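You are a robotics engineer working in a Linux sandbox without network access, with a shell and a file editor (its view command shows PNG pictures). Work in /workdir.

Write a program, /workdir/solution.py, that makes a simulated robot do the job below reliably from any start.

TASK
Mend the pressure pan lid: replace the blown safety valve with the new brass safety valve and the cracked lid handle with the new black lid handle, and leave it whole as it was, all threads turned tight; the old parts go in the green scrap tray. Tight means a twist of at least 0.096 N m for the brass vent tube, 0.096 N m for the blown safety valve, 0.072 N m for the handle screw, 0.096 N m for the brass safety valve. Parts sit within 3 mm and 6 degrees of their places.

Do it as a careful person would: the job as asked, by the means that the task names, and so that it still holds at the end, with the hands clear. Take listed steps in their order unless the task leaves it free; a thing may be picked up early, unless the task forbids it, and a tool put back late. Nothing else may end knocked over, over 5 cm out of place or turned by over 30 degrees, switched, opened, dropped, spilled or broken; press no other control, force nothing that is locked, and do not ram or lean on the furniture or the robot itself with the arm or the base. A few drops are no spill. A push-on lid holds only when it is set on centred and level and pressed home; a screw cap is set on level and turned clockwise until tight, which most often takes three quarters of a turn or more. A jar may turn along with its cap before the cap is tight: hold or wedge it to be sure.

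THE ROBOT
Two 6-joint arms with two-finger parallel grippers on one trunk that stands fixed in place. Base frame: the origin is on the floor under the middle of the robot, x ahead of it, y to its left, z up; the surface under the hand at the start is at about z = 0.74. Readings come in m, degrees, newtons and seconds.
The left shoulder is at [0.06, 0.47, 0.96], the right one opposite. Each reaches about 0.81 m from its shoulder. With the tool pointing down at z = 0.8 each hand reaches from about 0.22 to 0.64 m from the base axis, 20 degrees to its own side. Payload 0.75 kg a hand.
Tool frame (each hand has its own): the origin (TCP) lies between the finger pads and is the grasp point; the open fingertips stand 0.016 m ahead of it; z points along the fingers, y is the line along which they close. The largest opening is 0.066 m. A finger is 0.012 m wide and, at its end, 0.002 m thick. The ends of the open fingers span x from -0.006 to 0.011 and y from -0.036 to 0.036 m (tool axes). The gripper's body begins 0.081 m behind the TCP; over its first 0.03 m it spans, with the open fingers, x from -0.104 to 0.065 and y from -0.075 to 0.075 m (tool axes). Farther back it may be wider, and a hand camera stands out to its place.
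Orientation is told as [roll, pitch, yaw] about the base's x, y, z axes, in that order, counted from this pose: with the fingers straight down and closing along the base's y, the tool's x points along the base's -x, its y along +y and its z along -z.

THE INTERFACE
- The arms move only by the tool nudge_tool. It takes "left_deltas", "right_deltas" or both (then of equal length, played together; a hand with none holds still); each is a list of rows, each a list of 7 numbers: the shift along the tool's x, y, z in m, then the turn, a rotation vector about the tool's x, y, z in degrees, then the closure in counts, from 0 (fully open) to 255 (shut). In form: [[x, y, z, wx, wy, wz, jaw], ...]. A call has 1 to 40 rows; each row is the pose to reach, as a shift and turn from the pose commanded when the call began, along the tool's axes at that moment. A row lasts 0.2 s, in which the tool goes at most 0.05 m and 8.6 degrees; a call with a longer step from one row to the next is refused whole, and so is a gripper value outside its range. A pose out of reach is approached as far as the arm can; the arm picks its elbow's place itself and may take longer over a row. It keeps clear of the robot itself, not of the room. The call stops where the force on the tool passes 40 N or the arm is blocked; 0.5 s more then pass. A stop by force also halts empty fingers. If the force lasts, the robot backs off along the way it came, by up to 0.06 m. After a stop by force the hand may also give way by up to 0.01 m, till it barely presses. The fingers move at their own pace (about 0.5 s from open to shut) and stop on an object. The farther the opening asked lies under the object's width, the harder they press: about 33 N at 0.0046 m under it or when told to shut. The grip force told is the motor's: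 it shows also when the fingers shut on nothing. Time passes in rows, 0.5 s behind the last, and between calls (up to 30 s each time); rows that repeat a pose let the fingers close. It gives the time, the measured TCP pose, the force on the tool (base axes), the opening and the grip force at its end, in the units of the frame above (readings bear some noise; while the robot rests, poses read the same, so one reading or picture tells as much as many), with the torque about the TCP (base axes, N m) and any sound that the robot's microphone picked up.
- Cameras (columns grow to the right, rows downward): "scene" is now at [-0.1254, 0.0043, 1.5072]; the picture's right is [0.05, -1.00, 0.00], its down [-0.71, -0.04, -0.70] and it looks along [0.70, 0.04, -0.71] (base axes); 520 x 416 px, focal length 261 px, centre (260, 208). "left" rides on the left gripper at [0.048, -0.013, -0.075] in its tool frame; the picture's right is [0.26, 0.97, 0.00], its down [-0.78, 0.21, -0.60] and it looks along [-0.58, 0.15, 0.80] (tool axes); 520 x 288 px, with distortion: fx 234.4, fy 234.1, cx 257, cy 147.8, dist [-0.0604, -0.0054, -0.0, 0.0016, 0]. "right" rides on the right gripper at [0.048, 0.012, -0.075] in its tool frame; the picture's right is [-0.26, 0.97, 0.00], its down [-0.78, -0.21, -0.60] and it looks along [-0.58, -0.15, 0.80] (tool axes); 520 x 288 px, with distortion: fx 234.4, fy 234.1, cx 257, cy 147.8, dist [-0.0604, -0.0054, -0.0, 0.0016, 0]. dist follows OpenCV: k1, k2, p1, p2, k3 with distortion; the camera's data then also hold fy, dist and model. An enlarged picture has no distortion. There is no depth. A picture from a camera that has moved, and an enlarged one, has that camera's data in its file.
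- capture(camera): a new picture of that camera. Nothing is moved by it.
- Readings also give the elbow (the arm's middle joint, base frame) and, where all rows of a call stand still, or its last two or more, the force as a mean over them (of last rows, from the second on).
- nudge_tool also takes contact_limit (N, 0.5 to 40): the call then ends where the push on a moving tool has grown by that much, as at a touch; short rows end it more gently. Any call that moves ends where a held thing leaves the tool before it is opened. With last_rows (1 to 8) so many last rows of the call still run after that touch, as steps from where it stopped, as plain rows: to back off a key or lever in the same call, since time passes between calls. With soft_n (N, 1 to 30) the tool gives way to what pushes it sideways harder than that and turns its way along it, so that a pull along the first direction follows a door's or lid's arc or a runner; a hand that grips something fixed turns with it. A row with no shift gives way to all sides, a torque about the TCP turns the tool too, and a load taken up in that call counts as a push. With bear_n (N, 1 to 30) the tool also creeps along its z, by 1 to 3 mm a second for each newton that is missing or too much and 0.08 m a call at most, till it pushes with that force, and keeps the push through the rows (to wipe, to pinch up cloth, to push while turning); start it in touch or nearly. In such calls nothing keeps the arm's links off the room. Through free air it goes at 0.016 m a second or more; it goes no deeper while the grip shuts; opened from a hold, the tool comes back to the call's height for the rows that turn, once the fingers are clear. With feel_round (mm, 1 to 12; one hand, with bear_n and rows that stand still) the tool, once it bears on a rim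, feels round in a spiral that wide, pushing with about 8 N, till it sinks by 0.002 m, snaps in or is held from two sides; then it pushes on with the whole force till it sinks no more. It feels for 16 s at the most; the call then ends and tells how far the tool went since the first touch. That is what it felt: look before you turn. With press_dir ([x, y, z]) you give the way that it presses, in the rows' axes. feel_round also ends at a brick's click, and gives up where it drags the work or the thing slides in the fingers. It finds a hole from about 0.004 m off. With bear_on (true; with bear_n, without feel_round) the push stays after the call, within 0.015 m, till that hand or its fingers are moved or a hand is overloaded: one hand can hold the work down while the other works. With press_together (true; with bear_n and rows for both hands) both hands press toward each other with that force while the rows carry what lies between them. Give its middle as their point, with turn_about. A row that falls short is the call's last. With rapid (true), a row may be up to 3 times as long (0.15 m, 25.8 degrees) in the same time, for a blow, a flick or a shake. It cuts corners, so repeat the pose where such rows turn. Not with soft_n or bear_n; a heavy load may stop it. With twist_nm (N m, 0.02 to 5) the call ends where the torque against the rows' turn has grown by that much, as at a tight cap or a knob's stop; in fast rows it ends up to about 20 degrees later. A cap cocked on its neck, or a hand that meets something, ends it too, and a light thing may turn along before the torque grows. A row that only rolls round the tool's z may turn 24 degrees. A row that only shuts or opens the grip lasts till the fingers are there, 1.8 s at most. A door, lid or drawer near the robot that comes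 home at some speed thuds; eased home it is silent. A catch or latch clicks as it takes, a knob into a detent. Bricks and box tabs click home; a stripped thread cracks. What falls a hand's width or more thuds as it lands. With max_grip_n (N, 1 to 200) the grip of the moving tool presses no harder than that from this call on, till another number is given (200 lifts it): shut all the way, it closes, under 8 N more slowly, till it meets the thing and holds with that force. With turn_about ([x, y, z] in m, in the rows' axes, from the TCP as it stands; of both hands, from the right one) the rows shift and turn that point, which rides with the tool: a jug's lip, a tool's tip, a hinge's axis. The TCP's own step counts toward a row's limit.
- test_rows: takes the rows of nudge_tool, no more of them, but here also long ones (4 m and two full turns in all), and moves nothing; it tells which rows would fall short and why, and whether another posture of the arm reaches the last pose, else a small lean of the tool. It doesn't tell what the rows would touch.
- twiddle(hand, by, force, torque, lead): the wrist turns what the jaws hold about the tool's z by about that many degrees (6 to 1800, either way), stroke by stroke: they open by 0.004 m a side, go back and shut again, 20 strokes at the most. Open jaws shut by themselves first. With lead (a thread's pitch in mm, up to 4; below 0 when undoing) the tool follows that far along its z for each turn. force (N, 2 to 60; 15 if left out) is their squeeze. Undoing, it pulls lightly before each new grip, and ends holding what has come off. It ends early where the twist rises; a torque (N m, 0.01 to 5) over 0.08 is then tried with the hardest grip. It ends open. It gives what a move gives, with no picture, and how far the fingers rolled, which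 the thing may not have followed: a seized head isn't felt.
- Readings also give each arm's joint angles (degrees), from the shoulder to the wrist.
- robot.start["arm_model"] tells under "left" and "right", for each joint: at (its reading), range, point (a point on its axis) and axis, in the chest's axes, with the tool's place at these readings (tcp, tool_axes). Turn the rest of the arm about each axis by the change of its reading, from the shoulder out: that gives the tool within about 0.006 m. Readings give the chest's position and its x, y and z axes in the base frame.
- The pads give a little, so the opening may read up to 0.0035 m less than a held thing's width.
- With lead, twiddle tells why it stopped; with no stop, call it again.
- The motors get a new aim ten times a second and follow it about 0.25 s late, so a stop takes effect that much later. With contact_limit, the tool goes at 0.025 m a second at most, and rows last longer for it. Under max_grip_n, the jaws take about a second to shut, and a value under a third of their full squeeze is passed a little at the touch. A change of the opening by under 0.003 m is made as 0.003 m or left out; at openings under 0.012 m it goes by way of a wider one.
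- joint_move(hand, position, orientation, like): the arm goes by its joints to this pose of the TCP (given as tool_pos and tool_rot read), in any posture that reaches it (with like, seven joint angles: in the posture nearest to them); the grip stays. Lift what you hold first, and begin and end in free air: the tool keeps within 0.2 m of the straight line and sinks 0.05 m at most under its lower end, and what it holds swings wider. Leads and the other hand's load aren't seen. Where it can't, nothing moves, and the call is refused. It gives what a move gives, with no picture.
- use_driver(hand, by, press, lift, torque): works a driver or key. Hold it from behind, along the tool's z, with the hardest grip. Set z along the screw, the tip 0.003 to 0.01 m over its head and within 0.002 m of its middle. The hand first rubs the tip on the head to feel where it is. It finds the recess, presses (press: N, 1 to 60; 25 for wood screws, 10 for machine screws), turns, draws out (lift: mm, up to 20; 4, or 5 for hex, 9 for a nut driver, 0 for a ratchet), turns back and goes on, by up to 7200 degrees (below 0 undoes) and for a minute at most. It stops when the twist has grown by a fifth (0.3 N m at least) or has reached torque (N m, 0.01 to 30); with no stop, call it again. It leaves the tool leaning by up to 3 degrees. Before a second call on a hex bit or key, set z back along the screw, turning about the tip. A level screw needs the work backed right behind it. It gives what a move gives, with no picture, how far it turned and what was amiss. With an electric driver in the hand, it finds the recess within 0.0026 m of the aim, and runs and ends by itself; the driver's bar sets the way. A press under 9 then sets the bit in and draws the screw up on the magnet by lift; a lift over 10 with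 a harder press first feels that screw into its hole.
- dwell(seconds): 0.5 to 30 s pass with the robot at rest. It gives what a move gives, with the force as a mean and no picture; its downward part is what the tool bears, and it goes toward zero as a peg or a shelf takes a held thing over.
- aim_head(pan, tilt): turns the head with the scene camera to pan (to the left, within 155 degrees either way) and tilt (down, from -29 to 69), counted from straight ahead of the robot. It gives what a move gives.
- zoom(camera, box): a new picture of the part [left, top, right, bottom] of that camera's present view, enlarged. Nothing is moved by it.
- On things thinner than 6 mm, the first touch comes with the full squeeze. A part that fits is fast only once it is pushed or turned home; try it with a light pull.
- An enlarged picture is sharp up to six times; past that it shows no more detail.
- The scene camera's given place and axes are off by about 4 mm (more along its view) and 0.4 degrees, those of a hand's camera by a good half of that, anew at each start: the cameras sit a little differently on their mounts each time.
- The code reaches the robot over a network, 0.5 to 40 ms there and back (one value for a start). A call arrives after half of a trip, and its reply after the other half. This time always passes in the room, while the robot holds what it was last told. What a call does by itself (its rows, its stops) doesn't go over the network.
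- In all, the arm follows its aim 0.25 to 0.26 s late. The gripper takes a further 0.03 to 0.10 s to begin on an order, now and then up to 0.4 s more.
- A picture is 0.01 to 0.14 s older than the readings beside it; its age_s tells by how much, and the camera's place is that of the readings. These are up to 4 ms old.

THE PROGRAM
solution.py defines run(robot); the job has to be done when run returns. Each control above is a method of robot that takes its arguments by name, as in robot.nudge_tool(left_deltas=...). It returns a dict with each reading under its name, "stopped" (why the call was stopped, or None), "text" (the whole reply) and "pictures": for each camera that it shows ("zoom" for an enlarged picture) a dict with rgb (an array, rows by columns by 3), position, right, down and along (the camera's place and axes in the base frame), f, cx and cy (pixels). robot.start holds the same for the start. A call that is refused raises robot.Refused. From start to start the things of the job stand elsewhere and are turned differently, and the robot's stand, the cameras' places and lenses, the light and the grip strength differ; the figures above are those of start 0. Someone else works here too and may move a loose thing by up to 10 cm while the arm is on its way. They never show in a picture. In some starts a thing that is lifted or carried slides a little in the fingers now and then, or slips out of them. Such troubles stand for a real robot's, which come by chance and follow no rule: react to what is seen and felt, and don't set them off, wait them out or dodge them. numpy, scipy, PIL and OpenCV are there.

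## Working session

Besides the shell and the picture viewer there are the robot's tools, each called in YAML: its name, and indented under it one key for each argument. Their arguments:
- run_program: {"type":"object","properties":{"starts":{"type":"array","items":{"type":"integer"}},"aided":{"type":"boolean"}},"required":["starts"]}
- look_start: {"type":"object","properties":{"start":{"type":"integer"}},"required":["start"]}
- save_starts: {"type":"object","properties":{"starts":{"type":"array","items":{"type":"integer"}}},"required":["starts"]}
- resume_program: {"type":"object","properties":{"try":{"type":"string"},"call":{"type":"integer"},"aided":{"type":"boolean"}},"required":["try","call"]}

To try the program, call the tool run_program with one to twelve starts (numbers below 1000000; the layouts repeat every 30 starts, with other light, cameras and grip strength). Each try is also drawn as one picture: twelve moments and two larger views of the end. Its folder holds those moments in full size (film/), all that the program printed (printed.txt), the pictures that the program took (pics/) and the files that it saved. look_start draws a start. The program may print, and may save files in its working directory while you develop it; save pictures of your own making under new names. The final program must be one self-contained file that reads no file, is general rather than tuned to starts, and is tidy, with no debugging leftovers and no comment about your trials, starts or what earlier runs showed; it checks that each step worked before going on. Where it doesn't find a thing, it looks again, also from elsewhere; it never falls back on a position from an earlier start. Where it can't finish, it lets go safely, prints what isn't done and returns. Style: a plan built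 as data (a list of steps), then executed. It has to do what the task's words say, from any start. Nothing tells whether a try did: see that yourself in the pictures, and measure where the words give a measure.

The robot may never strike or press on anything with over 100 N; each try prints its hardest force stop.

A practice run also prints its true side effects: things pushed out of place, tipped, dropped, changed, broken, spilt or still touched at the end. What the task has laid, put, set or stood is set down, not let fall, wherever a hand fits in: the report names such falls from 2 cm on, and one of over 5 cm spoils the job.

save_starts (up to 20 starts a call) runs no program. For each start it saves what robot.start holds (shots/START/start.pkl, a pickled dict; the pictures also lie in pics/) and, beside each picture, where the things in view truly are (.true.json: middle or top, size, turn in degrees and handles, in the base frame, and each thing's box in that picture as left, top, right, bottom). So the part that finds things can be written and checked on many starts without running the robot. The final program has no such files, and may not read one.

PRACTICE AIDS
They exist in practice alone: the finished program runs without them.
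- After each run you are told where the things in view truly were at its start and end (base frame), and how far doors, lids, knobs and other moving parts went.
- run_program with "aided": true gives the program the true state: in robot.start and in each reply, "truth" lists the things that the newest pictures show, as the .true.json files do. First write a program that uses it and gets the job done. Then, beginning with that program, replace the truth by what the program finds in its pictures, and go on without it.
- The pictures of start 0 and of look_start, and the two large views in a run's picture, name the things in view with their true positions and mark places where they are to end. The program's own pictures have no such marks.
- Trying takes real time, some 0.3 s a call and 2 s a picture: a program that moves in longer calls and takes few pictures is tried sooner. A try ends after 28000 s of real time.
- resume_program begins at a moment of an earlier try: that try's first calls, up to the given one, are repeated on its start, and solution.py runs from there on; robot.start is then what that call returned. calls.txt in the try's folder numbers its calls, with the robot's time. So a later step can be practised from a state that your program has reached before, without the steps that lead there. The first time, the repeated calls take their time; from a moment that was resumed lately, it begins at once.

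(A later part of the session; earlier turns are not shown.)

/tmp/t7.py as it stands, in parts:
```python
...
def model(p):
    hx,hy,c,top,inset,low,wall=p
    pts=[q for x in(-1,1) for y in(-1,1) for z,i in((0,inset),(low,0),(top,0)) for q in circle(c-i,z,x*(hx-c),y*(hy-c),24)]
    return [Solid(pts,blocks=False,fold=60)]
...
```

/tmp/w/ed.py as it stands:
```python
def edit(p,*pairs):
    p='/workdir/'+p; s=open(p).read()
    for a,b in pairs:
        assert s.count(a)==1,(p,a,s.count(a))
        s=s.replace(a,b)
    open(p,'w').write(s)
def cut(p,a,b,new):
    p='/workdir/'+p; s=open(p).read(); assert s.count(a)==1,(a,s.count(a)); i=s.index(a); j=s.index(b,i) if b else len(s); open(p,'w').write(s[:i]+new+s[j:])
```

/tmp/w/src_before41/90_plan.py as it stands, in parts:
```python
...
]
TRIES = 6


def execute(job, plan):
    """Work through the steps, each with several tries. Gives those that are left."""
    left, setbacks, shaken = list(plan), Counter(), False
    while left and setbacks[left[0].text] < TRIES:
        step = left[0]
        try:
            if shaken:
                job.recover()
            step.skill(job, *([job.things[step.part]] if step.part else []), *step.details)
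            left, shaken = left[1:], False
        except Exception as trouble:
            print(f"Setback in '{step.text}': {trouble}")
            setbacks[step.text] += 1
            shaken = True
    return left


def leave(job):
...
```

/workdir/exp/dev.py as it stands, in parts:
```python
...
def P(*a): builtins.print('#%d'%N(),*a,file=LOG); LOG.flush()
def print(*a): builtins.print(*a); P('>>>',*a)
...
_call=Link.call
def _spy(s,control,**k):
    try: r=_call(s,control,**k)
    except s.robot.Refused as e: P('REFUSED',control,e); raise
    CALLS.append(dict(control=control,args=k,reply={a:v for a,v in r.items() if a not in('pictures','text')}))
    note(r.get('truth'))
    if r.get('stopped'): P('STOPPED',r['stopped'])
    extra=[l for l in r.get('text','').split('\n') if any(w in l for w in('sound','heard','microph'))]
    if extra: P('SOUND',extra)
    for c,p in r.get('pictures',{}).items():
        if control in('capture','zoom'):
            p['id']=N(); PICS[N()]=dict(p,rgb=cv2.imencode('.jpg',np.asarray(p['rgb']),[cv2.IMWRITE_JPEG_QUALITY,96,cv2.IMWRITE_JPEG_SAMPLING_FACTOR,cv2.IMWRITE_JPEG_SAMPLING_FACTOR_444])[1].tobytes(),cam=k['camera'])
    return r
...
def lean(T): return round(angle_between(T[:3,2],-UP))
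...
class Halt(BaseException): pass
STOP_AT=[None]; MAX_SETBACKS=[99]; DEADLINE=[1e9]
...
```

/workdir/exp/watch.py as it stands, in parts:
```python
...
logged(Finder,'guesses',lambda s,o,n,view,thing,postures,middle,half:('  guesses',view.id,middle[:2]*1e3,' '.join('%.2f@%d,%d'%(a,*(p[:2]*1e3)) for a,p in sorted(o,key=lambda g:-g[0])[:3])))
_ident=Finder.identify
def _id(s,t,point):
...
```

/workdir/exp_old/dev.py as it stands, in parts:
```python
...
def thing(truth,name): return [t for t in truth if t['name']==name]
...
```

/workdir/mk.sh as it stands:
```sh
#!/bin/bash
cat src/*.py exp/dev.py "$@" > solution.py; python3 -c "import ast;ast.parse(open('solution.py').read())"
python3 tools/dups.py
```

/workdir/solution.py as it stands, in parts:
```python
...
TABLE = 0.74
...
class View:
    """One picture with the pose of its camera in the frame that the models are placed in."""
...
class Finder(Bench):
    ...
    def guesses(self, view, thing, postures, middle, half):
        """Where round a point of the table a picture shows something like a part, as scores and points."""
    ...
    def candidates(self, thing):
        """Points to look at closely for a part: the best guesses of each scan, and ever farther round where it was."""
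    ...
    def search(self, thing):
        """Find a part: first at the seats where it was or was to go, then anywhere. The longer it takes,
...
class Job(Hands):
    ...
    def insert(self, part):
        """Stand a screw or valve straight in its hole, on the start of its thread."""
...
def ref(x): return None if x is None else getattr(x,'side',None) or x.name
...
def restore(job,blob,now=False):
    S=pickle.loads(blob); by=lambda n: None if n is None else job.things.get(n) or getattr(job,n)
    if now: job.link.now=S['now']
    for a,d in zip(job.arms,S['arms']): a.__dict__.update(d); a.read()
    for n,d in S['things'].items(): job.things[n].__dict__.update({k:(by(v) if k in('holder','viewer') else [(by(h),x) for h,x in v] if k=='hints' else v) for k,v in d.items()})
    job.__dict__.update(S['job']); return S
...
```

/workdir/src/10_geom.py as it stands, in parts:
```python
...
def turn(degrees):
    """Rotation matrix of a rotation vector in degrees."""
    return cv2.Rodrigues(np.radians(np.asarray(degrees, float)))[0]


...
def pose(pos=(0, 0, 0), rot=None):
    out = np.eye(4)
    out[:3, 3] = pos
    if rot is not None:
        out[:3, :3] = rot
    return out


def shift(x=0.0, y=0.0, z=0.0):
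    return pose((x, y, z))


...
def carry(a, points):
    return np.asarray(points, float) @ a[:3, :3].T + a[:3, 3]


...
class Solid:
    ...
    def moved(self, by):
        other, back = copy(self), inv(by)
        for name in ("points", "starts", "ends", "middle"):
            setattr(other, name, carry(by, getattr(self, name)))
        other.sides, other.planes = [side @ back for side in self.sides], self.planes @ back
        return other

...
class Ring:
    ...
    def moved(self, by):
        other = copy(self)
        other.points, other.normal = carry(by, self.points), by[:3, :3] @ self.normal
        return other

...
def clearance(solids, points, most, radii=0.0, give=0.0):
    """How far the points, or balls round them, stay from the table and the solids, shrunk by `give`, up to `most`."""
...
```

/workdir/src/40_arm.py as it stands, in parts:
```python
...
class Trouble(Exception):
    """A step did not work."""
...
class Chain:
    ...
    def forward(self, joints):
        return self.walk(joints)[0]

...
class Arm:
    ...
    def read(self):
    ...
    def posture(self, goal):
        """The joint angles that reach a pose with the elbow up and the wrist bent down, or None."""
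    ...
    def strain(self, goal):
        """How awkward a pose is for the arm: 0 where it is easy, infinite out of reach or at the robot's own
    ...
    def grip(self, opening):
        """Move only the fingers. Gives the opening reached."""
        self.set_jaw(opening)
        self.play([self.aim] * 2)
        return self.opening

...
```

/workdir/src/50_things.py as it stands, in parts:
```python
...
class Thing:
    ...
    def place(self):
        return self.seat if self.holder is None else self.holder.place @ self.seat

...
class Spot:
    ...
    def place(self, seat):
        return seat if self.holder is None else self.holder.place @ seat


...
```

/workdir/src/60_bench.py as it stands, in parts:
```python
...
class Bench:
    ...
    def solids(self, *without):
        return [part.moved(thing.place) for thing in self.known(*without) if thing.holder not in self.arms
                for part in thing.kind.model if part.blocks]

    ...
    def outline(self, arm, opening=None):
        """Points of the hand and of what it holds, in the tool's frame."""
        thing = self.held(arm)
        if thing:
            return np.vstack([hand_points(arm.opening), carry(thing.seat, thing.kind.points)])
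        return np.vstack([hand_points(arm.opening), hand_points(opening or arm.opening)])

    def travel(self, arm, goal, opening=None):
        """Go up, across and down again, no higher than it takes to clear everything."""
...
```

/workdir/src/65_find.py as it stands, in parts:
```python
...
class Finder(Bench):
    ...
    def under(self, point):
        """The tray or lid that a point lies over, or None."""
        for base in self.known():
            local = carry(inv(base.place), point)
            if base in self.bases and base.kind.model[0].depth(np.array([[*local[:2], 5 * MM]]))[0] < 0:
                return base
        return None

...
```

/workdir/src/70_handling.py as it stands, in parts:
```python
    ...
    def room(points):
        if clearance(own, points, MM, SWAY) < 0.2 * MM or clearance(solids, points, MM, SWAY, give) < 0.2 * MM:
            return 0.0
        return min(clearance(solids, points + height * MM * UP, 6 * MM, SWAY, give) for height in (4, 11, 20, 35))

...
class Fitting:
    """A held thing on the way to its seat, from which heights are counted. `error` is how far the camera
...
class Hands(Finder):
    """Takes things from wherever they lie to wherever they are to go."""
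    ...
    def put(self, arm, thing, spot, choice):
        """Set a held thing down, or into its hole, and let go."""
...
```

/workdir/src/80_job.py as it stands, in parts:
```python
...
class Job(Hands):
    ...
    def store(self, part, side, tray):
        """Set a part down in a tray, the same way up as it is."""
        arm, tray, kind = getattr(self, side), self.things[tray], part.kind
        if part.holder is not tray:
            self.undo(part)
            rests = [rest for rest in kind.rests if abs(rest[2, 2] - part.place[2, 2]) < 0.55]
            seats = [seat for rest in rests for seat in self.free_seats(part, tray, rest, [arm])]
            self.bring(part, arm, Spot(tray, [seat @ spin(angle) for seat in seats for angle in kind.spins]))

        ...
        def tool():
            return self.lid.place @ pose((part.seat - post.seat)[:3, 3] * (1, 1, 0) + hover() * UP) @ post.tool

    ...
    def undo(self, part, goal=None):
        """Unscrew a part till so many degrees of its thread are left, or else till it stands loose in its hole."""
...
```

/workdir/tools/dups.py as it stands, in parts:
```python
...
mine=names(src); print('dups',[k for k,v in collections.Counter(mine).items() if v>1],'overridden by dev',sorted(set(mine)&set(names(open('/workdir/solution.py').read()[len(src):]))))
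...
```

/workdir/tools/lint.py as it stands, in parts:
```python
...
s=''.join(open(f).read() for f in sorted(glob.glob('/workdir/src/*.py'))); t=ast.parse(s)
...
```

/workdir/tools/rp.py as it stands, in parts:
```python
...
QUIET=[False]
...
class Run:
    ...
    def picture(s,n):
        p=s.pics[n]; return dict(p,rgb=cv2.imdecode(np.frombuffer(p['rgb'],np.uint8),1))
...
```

```bash
cd /workdir; cat > /tmp/w/e5.py <<'E'
exec(open('/tmp/w/ed.py').read())
edit('src/90_plan.py',
("TRIES = 6\n","TRIES, PATIENCE = 6, 6000\n"),
('''    """Work through the steps, each with several tries. Gives those that are left."""
    left, setbacks, shaken = list(plan), Counter(), False
    while left and setbacks[left[0].text] < TRIES:
''','''    """Work through the steps, each with several tries while the seconds of patience last. Gives those left."""
    left, setbacks, shaken = list(plan), Counter(), False
    while left:
'''),
("""            shaken = True
""","""            shaken = True
            if setbacks[step.text] == TRIES or job.link.now["t"] > PATIENCE:
                break
"""))
edit('src/80_job.py',
("""        if part.holder is not tray:
            self.undo(part)
            rests""","""        if part.holder is not tray or (self.room(carry(part.place, kind.points) * (1, 1, 0), [
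                tray.kind.model[0].moved(tray.place)]) > 0).any():
            self.undo(part)
            rests"""))
edit('exp/dev.py',
("""def _spy(s,control,**k):
""","""def _spy(s,control,**k):
    if _time.time()-T0>DEADLINE[0]: raise Halt()
"""))
E
python3 /tmp/w/e5.py
python3 - <<'E'
exec(open('/tmp/w/ed.py').read())
edit('/workdir/src/80_job.py',
("""        if part.holder is not tray or (self.room(carry(part.place, kind.points) * (1, 1, 0), [
                tray.kind.model[0].moved(tray.place)]) > 0).any():
""","""        if any(self.under(point) is not tray for point in carry(part.place, kind.body)):
"""))
E
cat > exp/loop.py <<'E'

# ---- fault injection: let carried things go, several times
STOP_AT[0]=17; MAX_SETBACKS[0]=18; DEADLINE[0]=1e9 if 'MOCK' in globals() else 5700
def extra(job):
    rng=np.random.default_rng(int(abs(np.sum(job.link.robot.start['left_tool_pos']))*1e5))
    plan=[('guard',7,0.05,0.45)]+[('guard',7,0.3,0.9)]*int(rng.random()<0.4)+[('cracked handle',8,0.0,0.9)]*int(rng.random()<0.8)
    plan+=[('blown valve',10,0.0,0.9)]*int(rng.random()<0.25)+[('new valve',11,0.6,1.0)]*int(rng.random()<0.35)+[('new handle',14,0.1,1.0)]*int(rng.random()<0.7)+[('guard',15,0.2,1.0)]
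    print('inject',[p[:2] for p in plan]); put=Hands.put
    def dropping(s,arm,thing,spot,c):
        step=max(k for k in STATES if isinstance(k,int)); mine=[p for p in plan if p[:2]==(thing.name,step)]
        if mine and spot.holder:
            plan.remove(mine[0]); share=rng.uniform(*mine[0][2:])
            thing.hints=[(spot.holder,c.seat)]+thing.hints[-1:]
            goal=Fitting(arm,thing,spot,c.seat).tool(spot.depth+0.035); end=arm.posture(goal)
            mid=arm.chain.forward(arm.joints+arm.offsets+share*(end-arm.joints)); mid[2,3]=max(goal[2,3],arm.place[2,3])
            if rng.random()<0.3:
                tilted=mid@pose(rot=turn((rng.uniform(-25,25),rng.uniform(-20,20),0)))
                if arm.strain(shift(0,0,0.03)@tilted)<5: mid=tilted
            while clearance(s.solids(),carry(mid,s.outline(arm)),0.018)<0.018: mid[2,3]+=0.004
            s.travel(arm,mid); arm.grip(arm.opening+0.02); arm.grip(0.0); P('INJECTED: dropped',thing.name,'share %.2f'%share,'lean',lean(mid),thing.focus*1e3)
            raise Trouble('the held thing left the tool (injected)')
        put(s,arm,thing,spot,c)
    Hands.put=dropping
E
cat tools/mockdev.py; cat exp/opt.py; cat mk.sh; python3 tools/lint.py
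```

```text
"""The mock with the dev wrappers on top, through run(), to catch crashes in dev code."""
import os,sys; os.makedirs('/tmp/md',exist_ok=True); os.chdir('/tmp/md')
src=open('/workdir/tools/mock.py').read().split("_seize=Hands.seize")[0]; exec(src)
class FV: id=0; camera=np.eye(4)
Arm.views=lambda s,point,*spans:[FV()]*len(spans)
_mz=Hands.seize
def seize(s,arm,thing,c): WIDTH[arm.side]=c.grip.width-0.0013; _mz(s,arm,thing,c)
Hands.seize=seize
_me=Job.engage
def eng(s,part,sign): WIDTH['left']=0.017 if part.kind is VALVES else 0.0077; return _me(s,part,sign)
Job.engage=eng
ONCE=[False,True]; MOCK=1
Job.lid_follows=lambda s,arm,start,h: bool(ONCE) and ONCE.pop(0)
for f in ('dev','watch','opt',*sys.argv[2:]): exec(compile(open(f'/workdir/exp/{f}.py').read(),f,'exec'))
LAST[0]=(1,1,0)
_ji=Job.__init__
class Hold(list):
    def __getattr__(s,k): return getattr(s[0],k)
JOB=Hold([None])
n=int(sys.argv[1]); LAY=layout(n); run(Robot(n))
STOP_AT[0]=None; MAX_SETBACKS[0]=10; DEADLINE[0]=8800
#!/bin/bash
cat src/*.py exp/dev.py "$@" > solution.py; python3 -c "import ast;ast.parse(open('solution.py').read())"
python3 tools/dups.py
undefined set()
2499 lines; longest 120Traceback (most recent call last):
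  File "<stdin>", line 2, in <module>
  File "<string>", line 2, in edit
FileNotFoundError: [Errno 2] No such file or directory: '/workdir//workdir/src/80_job.py'
```

```bash
cd /workdir; python3 - <<'E'
exec(open('/tmp/w/ed.py').read())
edit('src/80_job.py',
("""        if part.holder is not tray or (self.room(carry(part.place, kind.points) * (1, 1, 0), [
                tray.kind.model[0].moved(tray.place)]) > 0).any():
""","""        if any(self.under(point) is not tray for point in carry(part.place, kind.body)):
"""))
E
python3 tools/lint.py; cat tools/mock.py; (time OMP_NUM_THREADS=1 python3 tools/mockdev.py 5 loop) 2>&1 | tail -20; grep 'BUG\|INJ' /tmp/md/log.txt
```

```text
undefined set()
2498 lines; longest 120
"""Kinematic mock: runs the plan with perception stubbed out. usage: mock.py layouts..."""
import glob,pickle,time,sys
for f in sorted(glob.glob('/workdir/src/*.py')): exec(compile(open(f).read(),f,'exec'))
exec(open('/workdir/tools/layouts.py').read())
np.set_printoptions(precision=2,suppress=True,linewidth=200)
class Robot:
    class Refused(Exception): pass
    def __init__(s,n):
        s.start=pickle.load(open(f'/workdir/shots/{n}/start.pkl','rb')); s.now={k:v for k,v in s.start.items() if k!='pictures'}; s.t=0; s.calls=0; s.pics=0
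    tests=0
    def test_rows(s,**k):
        side='left' if 'left_deltas' in k else 'right'; a=getattr(JOB,side); r=np.array(k[side+'_deltas'])[-1]; s.tests+=1
        T=a.chain.forward(a.aim)@pose(r[:3],turn(r[3:6]))
        x=carry(T,MM*np.array([(-55,71,-220),(-55,-71,-220),(78,0,-131),(18,84,-10),(18,-84,-10)]))[:,0].min()
        return {'text':'row 4 (x' if x<0.16 else 'ok'}
    def nudge_tool(s,**k):
        side='left' if 'left_deltas' in k else 'right'; a=getattr(JOB,side); rows=np.array(k[side+'_deltas'])
        assert 1<=len(rows)<=40,len(rows)
        prev=np.eye(4); base=a.chain.forward(a.aim); q=a.aim
        for r in rows:
            T=pose(r[:3],turn(r[3:6])); d,ang=gap(prev,T); w=turn_of(prev[:3,:3].T@T[:3,:3]); prev=T
            if d>0.05 or (ang>8.6 and not(ang<=24 and np.linalg.norm(w[:2])<0.05 and d<1e-4)): raise RuntimeError(('step too long',d,ang,w))
            c=a.chain.solve(base@T,q); q=c
            j=a.joints if 'j' not in dir() else j
            j=np.clip(j,c-LEAD_UP,c+LEAD_DOWN)
        T=a.chain.forward(j); s.t+=0.2*len(rows)+0.5; s.calls+=1
        s.now[side+'_tool_pos']=T[:3,3]; s.now[side+'_tool_rot']=Rotation.from_matrix(T[:3,:3]@DOWNWARD).as_euler('xyz',degrees=True)
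        s.now[side+'_joint angles']=np.insert(j,2,0)
        lead=(c-j)[:3]; wr=a.chain.walk(j)[1][4]
        s.now[side+'_wrist_force']=np.linalg.lstsq(-np.degrees(a.chain.slopes(j,wr)[:3,:3]).T,lead/SOFTNESS[:3]/(1 if a.touching else 2),rcond=None)[0]
        jaw=rows[-1][6]; s.now[side+'_opening']=np.interp(-jaw,[-255,-210,-200,-150,-80,0],[0,11.8,14,26.9,45.1,66.1])*MM
        if jaw==255: s.now[side+'_opening']=WIDTH[side]
        s.now['stopped']='twist' if 'twist_nm' in k else None
        return dict(s.now)
WIDTH={}
def views(s,point,*spans): JOB.link.robot.pics+=len(spans); return [None]*len(spans)
Arm.views=views; Arm.calibrate=lambda s:None
def sight(s,arm,views,base,point,without=None): arm.learnt_at=arm.joints; base.viewer=arm; return True
def refit(s,arm,views,thing,slacks): thing.viewer=arm; thing.seen=True; return True
Bench.sight=sight; Bench.refit=refit
Job.lid_follows=lambda *a:False
SIGN=[1]
def face_of(*a): return None
def sameness(a,b): return 0.9 if SIGN[0]>0 else 0.2
_mw=Job.wrench
def wr(s,part,sign,needed): SIGN[0]=sign; return _mw(s,part,sign,needed)
Job.wrench=wr
def locate(s,b):
    s.park(s.left); s.park(s.right)
    l=LAY[{'lid':'lid','repair tray':'tray','scrap tray':'scrap'}[b.name]].copy(); l[2,3]=0.74; b.seat=l
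def map_table(s):
    x=s.tray.place[0,3]; s.edges=np.array([[-1,0,x-0.23],[0,1,-s.tray.place[1,3]-0.22],[1,0,-x-0.2]])
def search(s,t):
    v=LAY['valve'] or dict(centre=(0.45,0.57,0.749),yaw=0,tilt=0)
    R=turn((0,0,v['yaw']))@turn((v['tilt'],0,0)); t.seat=pose(np.array(v['centre'])-R@(0,0,0.0025)+(0,0,0.0005),R); t.lost=False
Job.locate=locate; Job.map_table=map_table; Job.search=search
_seize=Hands.seize
def lean(T): return round(angle_between(T[:3,2],-UP))
def seize(s,arm,thing,c):
    WIDTH[arm.side]=c.grip.width-0.0013; T=thing.place@c.grip.tool
    if V: print('   take',arm.side,thing.name,'cost %.1f'%c.cost,'lean',lean(T),'open',round(c.opening*1e3),'tip',carry(c.grip.tool,TIP)*1e3,'q',arm.posture(T).round())
    _seize(s,arm,thing,c)
Hands.seize=seize
_put=Hands.put
def put(s,arm,thing,spot,c):
    T=spot.place(c.seat)@inv(thing.seat)
    if V: print('   put',arm.side,thing.name,spot.holder and spot.holder.name,c.seat[:3,3]*1e3,round(yaw_of(c.seat)),'cost %.1f'%c.cost,'lean',lean(T),'open',round(c.opening*1e3),'q',arm.posture(T).round())
    else: print(' ',thing.name.split()[0]+thing.name.split()[-1][0],'%.0f/%d'%(c.cost,lean(T)),end='')
    _put(s,arm,thing,spot,c)
Hands.put=put
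_eng=Job.engage
def eng(s,part,sign): WIDTH['left']=0.017 if part.kind is VALVES else 0.0077; return _eng(s,part,sign)
Job.engage=eng
V='-v' in sys.argv
for n in [int(a) for a in sys.argv[1:] if a[0]!='-']:
    LAY=layout(n); r=Robot(n); JOB=Job(r); t0=time.time(); print(n,end=' ')
    for st in PLAN:
        t=time.time(); L=JOB.lid.seat
        left=execute(JOB,[st])
        if st.skill is Job.pull_in: print('drag',((JOB.lid.seat-L)[:2,3]*1e3).round(),round(yaw_of(JOB.lid.seat)-yaw_of(L)),end=' ')
        if V: print(st.text,'sim',round(r.t),'calls',r.calls,'pics',r.pics,'cpu %.1f'%(time.time()-t))
        if left: print('FAILED',st.text); break
    print(' tests',r.tests,' sim',round(r.t),'cpu',round(time.time()-t0))
inject [('guard', 7), ('cracked handle', 8), ('guard', 15)]
Setback in 'stand the inner screw in the rack': the inner screw is not free yet
Setback in 'lay the guard in the repair tray': the held thing left the tool (injected)
Setback in 'lay the cracked handle in the scrap tray': the held thing left the tool (injected)
Setback in 'put the guard on': the held thing left the tool (injected)
halted; real 95

real	1m36.228s
user	1m34.747s
sys	0m1.412s
#246 INJECTED: dropped guard share 0.32 lean 0 [484.2 236.4 817.9]
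#320 INJECTED: dropped cracked handle share 0.28 lean 20 [450.5  53.5 813.8]
#581 INJECTED: dropped guard share 0.47 lean 18 [504.9 323.5 835.8]
```

```bash
cd /workdir; cat > /tmp/w/c1.py <<'E'
import sys; sys.path.insert(0,'/workdir/tools')
from rp import *
R=Run('040_start67'); job=R.job
l=[l for l in R.looks if l['f']=='identify' and l['n']>490][0]; restore(job,l['state'],True); t=job.things['guard']
print(t.lost,t.holder,t.focus*1e3)
QUIET[0]=True
g=job.guesses(View(R.picture(494)),t,t.kind.rests,np.array([0.32,0.002,TABLE]),0.1+t.kind.size/4)
print([('%.2f'%s,(p*1e3).round().tolist()) for s,p in sorted(g,key=lambda x:-x[0])[:4]])
job.scans=lambda *a:iter([g]+[[]]*7); t0=time.time()
c=[(p*1e3).round().astype(int).tolist() for p in job.candidates(t)]; print(len(c),c[:26],time.time()-t0)
restore(job,R.D['states']['t485'],True); t.put(None,t.place); t.lost=True
job.is_at=lambda *a:print('is_at',ref(a[1])) or True
job.search(t)
E
python3 /tmp/w/c1.py; python3 - <<'E'
exec(open('/tmp/w/ed.py').read())
E
./mk.sh exp/watch.py exp/opt.py exp/loop.py; tar czf old/src_041.tgz src; wc solution.py
```

```text
True None [320.    2.  852.9]
[('1.43', [318.0, 6.0, 803.0]), ('1.02', [373.0, 13.0, 787.0]), ('1.01', [338.0, 47.0, 821.0]), ('0.95', [341.0, 55.0, 799.0])]
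67 [[318, 6, 803], [373, 13, 787], [320, 2, 750], [272, 2, 750], [320, -46, 750], [320, -46, 800], [320, 50, 778], [320, 50, 806], [368, 2, 773], [368, 2, 750], [272, -46, 750], [272, -46, 800], [338, 47, 821], [341, 55, 799], [272, 50, 750], [272, 50, 772], [368, -46, 750], [368, 50, 778], [368, 50, 806], [225, 2, 750], [320, -93, 750], [320, -93, 800], [320, 97, 778], [415, 2, 750], [298, -24, 785], [276, 95, 787]] 2.7699525356292725
is_at lid
dups [] overridden by dev ['find', 'find_any', 'fit', 'run', 'sameness']
dup methods []
  2704  16999 144695 solution.py
```

run_program:
  starts: [91,92,95,96,98,99,101,102,103,104,105,106]
  aided: true

```text
start 91: the program ran to its end; ended at 2137 s after 1181 calls; force stops 0; side effects: none; picture: runs/041_start91/film.png
truly, at the start (base frame, m): pressure pan lid middle [0.484, 0.082, 0.76], turned -119.0 degrees; black lid handle middle [0.471, 0.443, 0.773], turned 7.0 degrees; steel hand guard middle [0.441, 0.005, 0.801], turned -119.0 degrees; small whistle weight middle [0.489, 0.092, 0.802], turned -119.0 degrees; brass safety valve middle [0.53, 0.556, 0.749], turned 106.0 degrees; handle screw middle [0.436, -0.004, 0.785], turned -119.0 degrees; cracked lid handle middle [0.419, -0.034, 0.769], turned -119.0 degrees; scrap tray top [0.469, -0.243, 0.744], turned -87.0 degrees; cross screwdriver middle [0.486, 0.317, 0.759], turned 7.0 degrees; green scrap tray middle [0.469, -0.243, 0.755], turned -87.0 degrees; repair tray middle [0.479, 0.379, 0.76], turned -83.0 degrees
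truly, at the end (base frame, m): pressure pan lid middle [0.457, 0.119, 0.76], turned -136.0 degrees; black lid handle middle [0.513, 0.37, 0.76], turned -9.0 degrees; steel hand guard middle [0.393, 0.056, 0.801], turned -134.0 degrees; small whistle weight middle [0.465, 0.127, 0.802], turned -136.0 degrees; brass safety valve middle [0.53, 0.556, 0.749], turned 106.0 degrees; cracked lid handle middle [0.36, 0.028, 0.769], turned -139.0 degrees; scrap tray top [0.469, -0.243, 0.744], turned -87.0 degrees; repair tray middle [0.479, 0.379, 0.76], turned -83.0 degrees; cross screwdriver middle [0.486, 0.317, 0.759], turned 7.0 degrees
inject [('guard', 7), ('guard', 7), ('cracked handle', 8), ('new handle', 14), ('guard', 15)]
Setback in 'find the things': the repair tray is not where it was
Setback in 'stand the inner screw in the rack': no hand finds a way to take the inner screw there
Setback in 'stand the inner screw in the rack': no hand finds a way to take the inner screw there
Setback in 'stand the inner screw in the rack': the inner screw is not where it was
Setback in 'stand the inner screw in the rack': no hand finds a way to take the inner screw there
halted; real 5701

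start 92: the program ran to its end; ended at 1905 s after 1029 calls; force stops 0; side effects: none; picture: runs/041_start92/film.png
truly, at the start (base frame, m): pressure pan lid middle [0.449, 0.104, 0.76], turned -117.0 degrees; black lid handle middle [0.456, 0.473, 0.773], turned -3.0 degrees; steel hand guard middle [0.408, 0.025, 0.801], turned -117.0 degrees; small whistle weight middle [0.454, 0.114, 0.802], turned -117.0 degrees; brass safety valve middle [0.266, 0.32, 0.749], turned 134.0 degrees; handle screw middle [0.415, 0.037, 0.785], turned -117.0 degrees; handle screw middle [0.404, 0.016, 0.785], turned -117.0 degrees; cracked lid handle middle [0.388, -0.014, 0.769], turned -117.0 degrees; scrap tray top [0.443, -0.236, 0.744], turned -82.0 degrees; green scrap tray middle [0.443, -0.236, 0.755], turned -82.0 degrees; cross screwdriver middle [0.45, 0.346, 0.759], turned -3.0 degrees; repair tray middle [0.453, 0.408, 0.76], turned -93.0 degrees
truly, at the end (base frame, m): pressure pan lid middle [0.407, 0.125, 0.76], turned -128.0 degrees; black lid handle middle [0.451, 0.168, 0.783], turned -81.0 degrees; steel hand guard middle [0.518, 0.318, 0.755], turned -177.0 degrees; small whistle weight middle [0.414, 0.134, 0.802], turned -128.0 degrees; brass safety valve middle [0.386, 0.098, 0.779], turned 82.0 degrees; blown safety valve middle [0.485, -0.252, 0.753], turned -96.0 degrees; cracked lid handle middle [0.435, -0.232, 0.759], turned -172.0 degrees; scrap tray top [0.443, -0.236, 0.744], turned -82.0 degrees; cross screwdriver middle [0.45, 0.346, 0.759], turned -3.0 degrees; repair tray middle [0.453, 0.408, 0.76], turned -93.0 degrees; pan lid leaflet middle [0.773, 0.088, 0.873], turned -93.0 degrees
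inject [('guard', 7), ('guard', 7), ('cracked handle', 8), ('new handle', 14), ('guard', 15)]
Setback in 'lay the guard in the repair tray': the held thing left the tool (injected)
Setback in 'lay the guard in the repair tray': the held thing left the tool (injected)
Setback in 'lay the cracked handle in the scrap tray': the held thing left the tool (injected)
Setback in 'put the new handle on': the held thing left the tool (injected)
Setback in 'put the new handle on': no hand finds a way to take the new handle there
Setback in 'put the new handle on': no hand finds a way to take the new handle there
Setback in 'put the new handle on': no hand finds a way to take the new handle there
halted; real 5839

start 95: the program ran to its end; ended at 2168 s after 1261 calls; force stops 0; side effects: none; picture: runs/041_start95/film.png
truly, at the start (base frame, m): pressure pan lid middle [0.421, 0.212, 0.76], turned -87.0 degrees; black lid handle middle [0.46, 0.572, 0.773], turned -2.0 degrees; steel hand guard middle [0.425, 0.124, 0.801], turned -87.0 degrees; brass vent tube middle [0.42, 0.224, 0.787], turned -87.0 degrees; small whistle weight middle [0.42, 0.224, 0.802], turned -87.0 degrees; brass safety valve middle [0.311, 0.43, 0.753], turned -100.0 degrees; handle screw middle [0.424, 0.138, 0.785], turned -87.0 degrees; handle screw middle [0.425, 0.114, 0.785], turned -87.0 degrees; blown safety valve middle [0.422, 0.178, 0.779], turned -87.0 degrees; cracked lid handle middle [0.427, 0.08, 0.769], turned -87.0 degrees; scrap tray top [0.437, -0.151, 0.744], turned -87.0 degrees; cross screwdriver middle [0.456, 0.445, 0.759], turned -2.0 degrees; green scrap tray middle [0.437, -0.151, 0.755], turned -87.0 degrees; repair tray middle [0.458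, 0.507, 0.76], turned -92.0 degrees; pan lid leaflet middle [0.782, 0.138, 0.873], turned -95.0 degrees
truly, at the end (base frame, m): pressure pan lid middle [0.417, 0.203, 0.76], turned -87.0 degrees; black lid handle middle [0.424, 0.072, 0.769], turned -86.0 degrees; steel hand guard middle [0.421, 0.114, 0.801], turned -88.0 degrees; small whistle weight middle [0.416, 0.215, 0.802], turned -87.0 degrees; handle screw middle [0.421, 0.129, 0.79], turned -90.0 degrees; blown safety valve middle [0.344, -0.191, 0.753], turned 34.0 degrees; cracked lid handle middle [0.43, -0.127, 0.752], turned -176.0 degrees; scrap tray top [0.437, -0.151, 0.744], turned -87.0 degrees; green scrap tray middle [0.437, -0.151, 0.755], turned -87.0 degrees; cross screwdriver middle [0.456, 0.445, 0.759], turned -2.0 degrees; pan lid leaflet middle [0.782, 0.138, 0.873], turned -95.0 degrees; repair tray middle [0.458, 0.507, 0.76], turned -92.0 degrees
inject [('guard', 7), ('blown valve', 10), ('guard', 15)]
Setback in 'lay the guard in the repair tray': the held thing left the tool (injected)
Setback in 'put the blown valve in the scrap tray': the blown valve is not where it was
Setback in 'put the blown valve in the scrap tray': the held thing left the tool (injected)
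Setback in 'put the guard on': the held thing left the tool (injected)
halted; real 4842

start 96: the program ran to its end; ended at 1967 s after 1251 calls; force stops 0; side effects: none; picture: runs/041_start96/film.png
truly, at the start (base frame, m): pressure pan lid middle [0.467, 0.08, 0.76], turned -109.0 degrees; black lid handle middle [0.429, 0.436, 0.773], turned 6.0 degrees; steel hand guard middle [0.438, -0.003, 0.801], turned -109.0 degrees; small whistle weight middle [0.471, 0.091, 0.802], turned -109.0 degrees; brass safety valve middle [0.304, 0.38, 0.753], turned 146.0 degrees; cracked lid handle middle [0.424, -0.045, 0.769], turned -109.0 degrees; scrap tray top [0.426, -0.296, 0.744], turned -94.0 degrees; cross screwdriver middle [0.443, 0.309, 0.759], turned 6.0 degrees; green scrap tray middle [0.426, -0.296, 0.755], turned -94.0 degrees; repair tray middle [0.436, 0.371, 0.76], turned -84.0 degrees
truly, at the end (base frame, m): pressure pan lid middle [0.41, 0.115, 0.76], turned -123.0 degrees; black lid handle middle [0.337, 0.005, 0.769], turned -123.0 degrees; steel hand guard middle [0.36, 0.041, 0.801], turned -124.0 degrees; small whistle weight middle [0.416, 0.125, 0.802], turned -123.0 degrees; handle screw middle [0.369, 0.053, 0.79], turned 140.0 degrees; blown safety valve middle [0.385, -0.326, 0.753], turned -34.0 degrees; cracked lid handle middle [0.413, -0.272, 0.752], turned 177.0 degrees; scrap tray top [0.426, -0.296, 0.744], turned -94.0 degrees; cross screwdriver middle [0.443, 0.31, 0.759], turned 6.0 degrees; repair tray middle [0.436, 0.371, 0.76], turned -84.0 degrees; green scrap tray middle [0.426, -0.296, 0.755], turned -94.0 degrees; pan lid leaflet middle [0.744, 0.014, 0.873], turned -89.0 degrees
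inject [('guard', 7), ('guard', 7), ('guard', 15)]
Setback in 'lay the guard in the repair tray': the held thing left the tool (injected)
Setback in 'lay the guard in the repair tray': the held thing left the tool (injected)
Setback in 'put the guard on': the held thing left the tool (injected)
halted; real 4478

start 98: the program ran to its end; ended at 2334 s after 1286 calls; force stops 0; side effects: none; picture: runs/041_start98/film.png
truly, at the start (base frame, m): pressure pan lid middle [0.406, 0.211, 0.76], turned -65.0 degrees; black lid handle middle [0.442, 0.571, 0.773], turned 6.0 degrees; steel hand guard middle [0.443, 0.131, 0.801], turned -65.0 degrees; brass vent tube middle [0.401, 0.222, 0.787], turned -65.0 degrees; small whistle weight middle [0.401, 0.222, 0.802], turned -65.0 degrees; brass safety valve middle [0.464, 0.425, 0.758], turned -126.0 degrees; handle screw middle [0.438, 0.144, 0.785], turned -65.0 degrees; handle screw middle [0.448, 0.122, 0.785], turned -65.0 degrees; blown safety valve middle [0.421, 0.18, 0.779], turned -65.0 degrees; cracked lid handle middle [0.462, 0.091, 0.769], turned -65.0 degrees; scrap tray top [0.472, -0.132, 0.744], turned -90.0 degrees; cross screwdriver middle [0.454, 0.444, 0.759], turned 5.0 degrees; repair tray middle [0.449, 0.506, 0.76], turned -85.0 degrees; green scrap tray middle [0.472, -0.132, 0.755], turned -90.0 degrees
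truly, at the end (base frame, m): pressure pan lid middle [0.404, 0.208, 0.76], turned -61.0 degrees; black lid handle middle [0.442, 0.571, 0.773], turned 6.0 degrees; steel hand guard middle [0.444, 0.127, 0.801], turned -42.0 degrees; small whistle weight middle [0.399, 0.218, 0.802], turned -61.0 degrees; brass safety valve middle [0.464, 0.425, 0.758], turned -126.0 degrees; cracked lid handle middle [0.465, 0.091, 0.769], turned -64.0 degrees; scrap tray top [0.472, -0.132, 0.744], turned -90.0 degrees; cross screwdriver middle [0.454, 0.444, 0.759], turned 5.0 degrees; repair tray middle [0.449, 0.506, 0.76], turned -85.0 degrees; pan lid leaflet middle [0.765, 0.172, 0.873], turned -97.0 degrees
inject [('guard', 7), ('cracked handle', 8), ('new valve', 11), ('guard', 15)]
Setback in 'stand the outer screw in the rack': the left arm stopped: stopped in row 3 (left hand): the held thing left the tool; the commanded pose is now the measured one
Setback in 'stand the outer screw in the rack': no hand finds a way to take the outer screw there
Setback in 'stand the outer screw in the rack': no hand finds a way to take the outer screw there
Setback in 'stand the outer screw in the rack': no hand finds a way to take the outer screw there
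halted; real 5704

start 99: the program ran to its end; ended at 2015 s after 1232 calls; force stops 0; side effects: none; picture: runs/041_start99/film.png
truly, at the start (base frame, m): pressure pan lid middle [0.471, 0.181, 0.76], turned -70.0 degrees; black lid handle middle [0.499, 0.513, 0.773], turned -1.0 degrees; steel hand guard middle [0.502, 0.098, 0.801], turned -70.0 degrees; brass vent tube middle [0.467, 0.192, 0.787], turned -70.0 degrees; small whistle weight middle [0.467, 0.192, 0.802], turned -70.0 degrees; brass safety valve middle [0.447, 0.574, 0.749], turned 134.0 degrees; handle screw middle [0.497, 0.111, 0.785], turned -70.0 degrees; handle screw middle [0.505, 0.089, 0.785], turned -70.0 degrees; blown safety valve middle [0.483, 0.149, 0.779], turned -70.0 degrees; cracked lid handle middle [0.517, 0.057, 0.769], turned -70.0 degrees; scrap tray top [0.487, -0.151, 0.744], turned -90.0 degrees; green scrap tray middle [0.487, -0.151, 0.755], turned -90.0 degrees; cross screwdriver middle [0.498, 0.386, 0.759], turned -1.0 degrees; repair tray middle [0.499, 0.448, 0.76], turned -91.0 degrees
truly, at the end (base frame, m): pressure pan lid middle [0.41, 0.174, 0.76], turned -98.0 degrees; black lid handle middle [0.391, 0.044, 0.769], turned -99.0 degrees; steel hand guard middle [0.398, 0.087, 0.801], turned -99.0 degrees; small whistle weight middle [0.412, 0.186, 0.802], turned -98.0 degrees; handle screw middle [0.399, 0.1, 0.79], turned -79.0 degrees; blown safety valve middle [0.394, -0.114, 0.753], turned -60.0 degrees; cracked lid handle middle [0.482, -0.176, 0.752], turned 179.0 degrees; scrap tray top [0.487, -0.151, 0.744], turned -90.0 degrees; green scrap tray middle [0.487, -0.151, 0.755], turned -90.0 degrees; cross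 screwdriver middle [0.497, 0.386, 0.759], turned -1.0 degrees; repair tray middle [0.498, 0.448, 0.76], turned -91.0 degrees; pan lid leaflet middle [0.808, 0.135, 0.873], turned -100.0 degrees
inject [('guard', 7), ('guard', 15)]
Setback in 'lay the guard in the repair tray': the held thing left the tool (injected)
Setback in 'put the guard on': the held thing left the tool (injected)
halted; real 4394

start 101: the program ran to its end; ended at 2256 s after 1196 calls; force stops 0; side effects: none; picture: runs/041_start101/film.png
truly, at the start (base frame, m): pressure pan lid middle [0.473, 0.155, 0.76], turned -97.0 degrees; black lid handle middle [0.539, 0.52, 0.773], turned 1.0 degrees; steel hand guard middle [0.463, 0.067, 0.801], turned -97.0 degrees; small whistle weight middle [0.475, 0.166, 0.802], turned -97.0 degrees; brass safety valve middle [0.572, 0.607, 0.749], turned 93.0 degrees; handle screw middle [0.465, 0.081, 0.785], turned -97.0 degrees; handle screw middle [0.462, 0.057, 0.785], turned -97.0 degrees; cracked lid handle middle [0.458, 0.023, 0.769], turned -97.0 degrees; scrap tray top [0.545, -0.19, 0.744], turned -90.0 degrees; green scrap tray middle [0.545, -0.19, 0.755], turned -90.0 degrees; cross screwdriver middle [0.542, 0.393, 0.759], turned 1.0 degrees; repair tray middle [0.54, 0.455, 0.76], turned -89.0 degrees
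truly, at the end (base frame, m): pressure pan lid middle [0.463, 0.169, 0.76], turned -113.0 degrees; black lid handle middle [0.564, 0.025, 0.755], turned -118.0 degrees; steel hand guard middle [0.587, 0.444, 0.745], turned -88.0 degrees; small whistle weight middle [0.468, 0.179, 0.802], turned -113.0 degrees; blown safety valve middle [0.455, -0.215, 0.753], turned -120.0 degrees; cracked lid handle middle [0.528, -0.154, 0.759], turned 175.0 degrees; scrap tray top [0.545, -0.19, 0.744], turned -90.0 degrees; green scrap tray middle [0.545, -0.19, 0.755], turned -90.0 degrees; pan lid leaflet middle [0.855, 0.107, 0.873], turned -84.0 degrees; cross screwdriver middle [0.543, 0.393, 0.759], turned 1.0 degrees; repair tray middle [0.543, 0.454, 0.76], turned -89.0 degrees
inject [('guard', 7), ('guard', 7), ('cracked handle', 8), ('new handle', 14), ('guard', 15)]
Setback in 'lay the guard in the repair tray': the held thing left the tool (injected)
Setback in 'lay the guard in the repair tray': the guard is not where it was
Setback in 'lay the guard in the repair tray': the held thing left the tool (injected)
Setback in 'lay the cracked handle in the scrap tray': the held thing left the tool (injected)
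Setback in 'put the new handle on': the held thing left the tool (injected)
Setback in 'put the new handle on': no hand finds a way to take the new handle there
halted; real 5951

start 102: the program ran to its end; ended at 2330 s after 1358 calls; force stops 0; side effects: none; picture: runs/041_start102/film.png
truly, at the start (base frame, m): pressure pan lid middle [0.51, 0.13, 0.76], turned -126.0 degrees; black lid handle middle [0.564, 0.482, 0.773], turned 1.0 degrees; steel hand guard middle [0.458, 0.058, 0.801], turned -126.0 degrees; small whistle weight middle [0.516, 0.139, 0.802], turned -126.0 degrees; brass safety valve middle [0.365, 0.355, 0.749], turned -165.0 degrees; handle screw middle [0.466, 0.069, 0.785], turned -126.0 degrees; handle screw middle [0.452, 0.05, 0.785], turned -126.0 degrees; cracked lid handle middle [0.432, 0.022, 0.769], turned -126.0 degrees; scrap tray top [0.531, -0.251, 0.744], turned -100.0 degrees; cross screwdriver middle [0.566, 0.355, 0.759], turned 1.0 degrees; repair tray middle [0.565, 0.417, 0.76], turned -89.0 degrees; green scrap tray middle [0.531, -0.251, 0.755], turned -100.0 degrees
truly, at the end (base frame, m): pressure pan lid middle [0.468, 0.15, 0.76], turned -119.0 degrees; black lid handle middle [0.404, 0.034, 0.769], turned -118.0 degrees; steel hand guard middle [0.425, 0.073, 0.801], turned -115.0 degrees; small whistle weight middle [0.473, 0.16, 0.802], turned -119.0 degrees; brass safety valve middle [0.451, 0.12, 0.779], turned 151.0 degrees; handle screw middle [0.434, 0.092, 0.797], turned -28.0 degrees; blown safety valve middle [0.486, -0.201, 0.753], turned -10.0 degrees; cracked lid handle middle [0.522, -0.252, 0.752], turned 171.0 degrees; scrap tray top [0.531, -0.251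, 0.744], turned -100.0 degrees; cross screwdriver middle [0.571, 0.353, 0.759], turned 1.0 degrees; green scrap tray middle [0.531, -0.251, 0.755], turned -100.0 degrees; repair tray middle [0.571, 0.414, 0.76], turned -89.0 degrees; pan lid leaflet middle [0.867, 0.053, 0.873], turned -78.0 degrees
inject [('guard', 7), ('cracked handle', 8), ('guard', 15)]
Setback in 'lay the guard in the repair tray': the held thing left the tool (injected)
Setback in 'lay the cracked handle in the scrap tray': the held thing left the tool (injected)
Setback in 'put the guard on': the held thing left the tool (injected)
Setback in 'stand the inner screw in its hole': the inner screw is not where it was
Setback in 'stand the inner screw in its hole': no hand finds a way to take the inner screw there
halted; real 5742

start 103: the program ran to its end; ended at 2467 s after 1605 calls; force stops 1, the hardest at 40 N; side effects: new handle on the floor; picture: runs/041_start103/film.png
truly, at the start (base frame, m): pressure pan lid middle [0.411, 0.093, 0.76], turned -115.0 degrees; black lid handle middle [0.458, 0.483, 0.773], turned -3.0 degrees; steel hand guard middle [0.374, 0.013, 0.801], turned -115.0 degrees; brass vent tube middle [0.416, 0.103, 0.787], turned -115.0 degrees; small whistle weight middle [0.416, 0.103, 0.802], turned -115.0 degrees; brass safety valve middle [0.301, 0.504, 0.762], turned -115.0 degrees; handle screw middle [0.38, 0.026, 0.785], turned -115.0 degrees; handle screw middle [0.369, 0.004, 0.785], turned -115.0 degrees; cracked lid handle middle [0.355, -0.027, 0.769], turned -115.0 degrees; scrap tray top [0.449, -0.248, 0.744], turned -89.0 degrees; green scrap tray middle [0.449, -0.248, 0.755], turned -89.0 degrees; cross screwdriver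 middle [0.451, 0.356, 0.759], turned -3.0 degrees; repair tray middle [0.454, 0.418, 0.76], turned -93.0 degrees
truly, at the end (base frame, m): pressure pan lid middle [0.38, 0.084, 0.76], turned -135.0 degrees; black lid handle middle [-0.143, 0.761, 0.015], turned 110.0 degrees; steel hand guard middle [0.531, 0.017, 0.751], turned -120.0 degrees; small whistle weight middle [0.388, 0.092, 0.802], turned -135.0 degrees; brass safety valve middle [0.356, 0.059, 0.779], turned -128.0 degrees; handle screw middle [0.365, -0.111, 0.743], turned -176.0 degrees; blown safety valve middle [0.401, -0.21, 0.753], turned -59.0 degrees; cracked lid handle middle [0.445, -0.239, 0.759], turned -177.0 degrees; scrap tray top [0.449, -0.249, 0.744], turned -89.0 degrees; green scrap tray middle [0.449, -0.249, 0.755], turned -89.0 degrees; cross screwdriver middle [0.451, 0.359, 0.759], turned -4.0 degrees; repair tray middle [0.454, 0.419, 0.76], turned -93.0 degrees; pan lid leaflet middle [0.772, 0.102, 0.873], turned -84.0 degrees
inject [('guard', 7), ('cracked handle', 8), ('new valve', 11), ('new handle', 14), ('guard', 15)]
Setback in 'lay the guard in the repair tray': the held thing left the tool (injected)
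Setback in 'lay the cracked handle in the scrap tray': the held thing left the tool (injected)
Setback in 'stand the new valve in its hole': the held thing left the tool (injected)
Setback in 'put the new handle on': the held thing left the tool (injected)
Setback in 'put the guard on': the held thing left the tool (injected)
Setback in 'stand the inner screw in its hole': the inner screw is not where it was
halted; real 5527

start 104: the program ran to its end; ended at 2135 s after 1173 calls; force stops 0; side effects: none; picture: runs/041_start104/film.png
truly, at the start (base frame, m): pressure pan lid middle [0.439, 0.225, 0.76], turned -104.0 degrees; black lid handle middle [0.453, 0.579, 0.773], turned -7.0 degrees; steel hand guard middle [0.418, 0.139, 0.801], turned -104.0 degrees; small whistle weight middle [0.442, 0.236, 0.802], turned -104.0 degrees; handle screw middle [0.421, 0.152, 0.785], turned -104.0 degrees; handle screw middle [0.415, 0.129, 0.785], turned -104.0 degrees; cracked lid handle middle [0.407, 0.096, 0.769], turned -104.0 degrees; scrap tray top [0.431, -0.152, 0.744], turned -85.0 degrees; cross screwdriver middle [0.438, 0.453, 0.759], turned -7.0 degrees; green scrap tray middle [0.431, -0.152, 0.755], turned -85.0 degrees; repair tray middle [0.445, 0.514, 0.76], turned -97.0 degrees; pan lid leaflet middle [0.739, 0.131, 0.873], turned -85.0 degrees
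truly, at the end (base frame, m): pressure pan lid middle [0.438, 0.215, 0.76], turned -102.0 degrees; black lid handle middle [0.487, 0.241, 0.765], turned -58.0 degrees; steel hand guard middle [0.565, 0.491, 0.755], turned -97.0 degrees; small whistle weight middle [0.44, 0.226, 0.802], turned -102.0 degrees; brass safety valve middle [0.43, 0.181, 0.779], turned 108.0 degrees; handle screw middle [0.374, 0.523, 0.755], turned -68.0 degrees; handle screw middle [0.413, 0.518, 0.755], turned -56.0 degrees; blown safety valve middle [0.417, -0.177, 0.753], turned -84.0 degrees; cracked lid handle middle [0.427, -0.127, 0.752], turned -173.0 degrees; scrap tray top [0.431, -0.152, 0.744], turned -85.0 degrees; cross screwdriver middle [0.437, 0.453, 0.759], turned -7.0 degrees; repair tray middle [0.444, 0.514, 0.76], turned -97.0 degrees; pan lid leaflet middle [0.739, 0.131, 0.873], turned -85.0 degrees
inject [('guard', 7), ('cracked handle', 8), ('new valve', 11), ('new handle', 14), ('guard', 15)]
Setback in 'lay the guard in the repair tray': the held thing left the tool (injected)
Setback in 'lay the guard in the repair tray': the left arm stopped: stopped in row 9 (left hand): the held thing left the tool; the commanded pose is now the measured one
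Setback in 'lay the cracked handle in the scrap tray': the held thing left the tool (injected)
Setback in 'stand the new valve in its hole': the held thing left the tool (injected)
Setback in 'put the new handle on': the held thing left the tool (injected)
Setback in 'put the new handle on': no hand finds a way to take the new handle there
Setback in 'put the new handle on': no hand finds a way to take the new handle there
halted; real 5704

start 105: the program ran to its end; ended at 2345 s after 1327 calls; force stops 0; side effects: none; picture: runs/041_start105/film.png
truly, at the start (base frame, m): pressure pan lid middle [0.492, 0.209, 0.76], turned -109.0 degrees; black lid handle middle [0.495, 0.565, 0.773], turned 0.0 degrees; steel hand guard middle [0.463, 0.125, 0.801], turned -109.0 degrees; small whistle weight middle [0.496, 0.219, 0.802], turned -109.0 degrees; brass safety valve middle [0.312, 0.443, 0.749], turned -148.0 degrees; handle screw middle [0.468, 0.138, 0.785], turned -109.0 degrees; handle screw middle [0.46, 0.116, 0.785], turned -109.0 degrees; cracked lid handle middle [0.448, 0.084, 0.769], turned -109.0 degrees; scrap tray top [0.504, -0.139, 0.744], turned -84.0 degrees; green scrap tray middle [0.504, -0.139, 0.755], turned -84.0 degrees; cross screwdriver middle [0.495, 0.438, 0.759], turned 0.0 degrees; repair tray middle [0.495, 0.5, 0.76], turned -90.0 degrees
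truly, at the end (base frame, m): pressure pan lid middle [0.487, 0.201, 0.76], turned -114.0 degrees; black lid handle middle [0.433, 0.08, 0.769], turned -115.0 degrees; steel hand guard middle [0.451, 0.119, 0.801], turned -114.0 degrees; handle screw middle [0.457, 0.133, 0.79], turned -93.0 degrees; blown safety valve middle [0.399, -0.173, 0.753], turned -84.0 degrees; cracked lid handle middle [0.498, -0.149, 0.759], turned 6.0 degrees; scrap tray top [0.505, -0.139, 0.744], turned -84.0 degrees; green scrap tray middle [0.505, -0.139, 0.755], turned -84.0 degrees; cross screwdriver middle [0.493, 0.438, 0.759], turned 0.0 degrees; pan lid leaflet middle [0.808, 0.137, 0.873], turned -98.0 degrees; repair tray middle [0.494, 0.5, 0.76], turned -90.0 degrees
inject [('guard', 7), ('cracked handle', 8), ('guard', 15)]
Setback in 'lay the guard in the repair tray': the held thing left the tool (injected)
Setback in 'lay the cracked handle in the scrap tray': the held thing left the tool (injected)
Setback in 'lay the cracked handle in the scrap tray': the left hand does not get to its place
Setback in 'put the guard on': the held thing left the tool (injected)
halted; real 5397

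start 106: the program ran to its end; ended at 2309 s after 1343 calls; force stops 0; side effects: none; picture: runs/041_start106/film.png
truly, at the start (base frame, m): pressure pan lid middle [0.476, 0.15, 0.76], turned -102.0 degrees; black lid handle middle [0.437, 0.525, 0.773], turned -2.0 degrees; steel hand guard middle [0.458, 0.063, 0.801], turned -102.0 degrees; small whistle weight middle [0.478, 0.161, 0.802], turned -102.0 degrees; brass safety valve middle [0.316, 0.197, 0.749], turned -22.0 degrees; handle screw middle [0.461, 0.077, 0.785], turned -102.0 degrees; handle screw middle [0.456, 0.053, 0.785], turned -102.0 degrees; cracked lid handle middle [0.449, 0.02, 0.769], turned -102.0 degrees; scrap tray top [0.475, -0.191, 0.744], turned -91.0 degrees; cross screwdriver middle [0.432, 0.398, 0.759], turned -2.0 degrees; green scrap tray middle [0.475, -0.191, 0.755], turned -91.0 degrees; repair tray middle [0.435, 0.46, 0.76], turned -92.0 degrees
truly, at the end (base frame, m): pressure pan lid middle [0.433, 0.161, 0.76], turned -120.0 degrees; black lid handle middle [0.369, 0.047, 0.769], turned -119.0 degrees; steel hand guard middle [0.388, 0.084, 0.801], turned -121.0 degrees; small whistle weight middle [0.439, 0.171, 0.802], turned -120.0 degrees; handle screw middle [0.396, 0.097, 0.79], turned -167.0 degrees; blown safety valve middle [0.502, -0.216, 0.753], turned -90.0 degrees; cracked lid handle middle [0.473, -0.184, 0.759], turned -180.0 degrees; scrap tray top [0.475, -0.193, 0.744], turned -90.0 degrees; green scrap tray middle [0.475, -0.193, 0.755], turned -90.0 degrees; cross screwdriver middle [0.433, 0.397, 0.759], turned -3.0 degrees; pan lid leaflet middle [0.761, 0.108, 0.873], turned -88.0 degrees; repair tray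 middle [0.436, 0.458, 0.76], turned -92.0 degrees
inject [('guard', 7), ('guard', 7), ('cracked handle', 8), ('guard', 15)]
Setback in 'lay the guard in the repair tray': the held thing left the tool (injected)
Setback in 'lay the guard in the repair tray': the held thing left the tool (injected)
Setback in 'lay the cracked handle in the scrap tray': the held thing left the tool (injected)
Setback in 'put the guard on': the held thing left the tool (injected)
halted; real 5296
```

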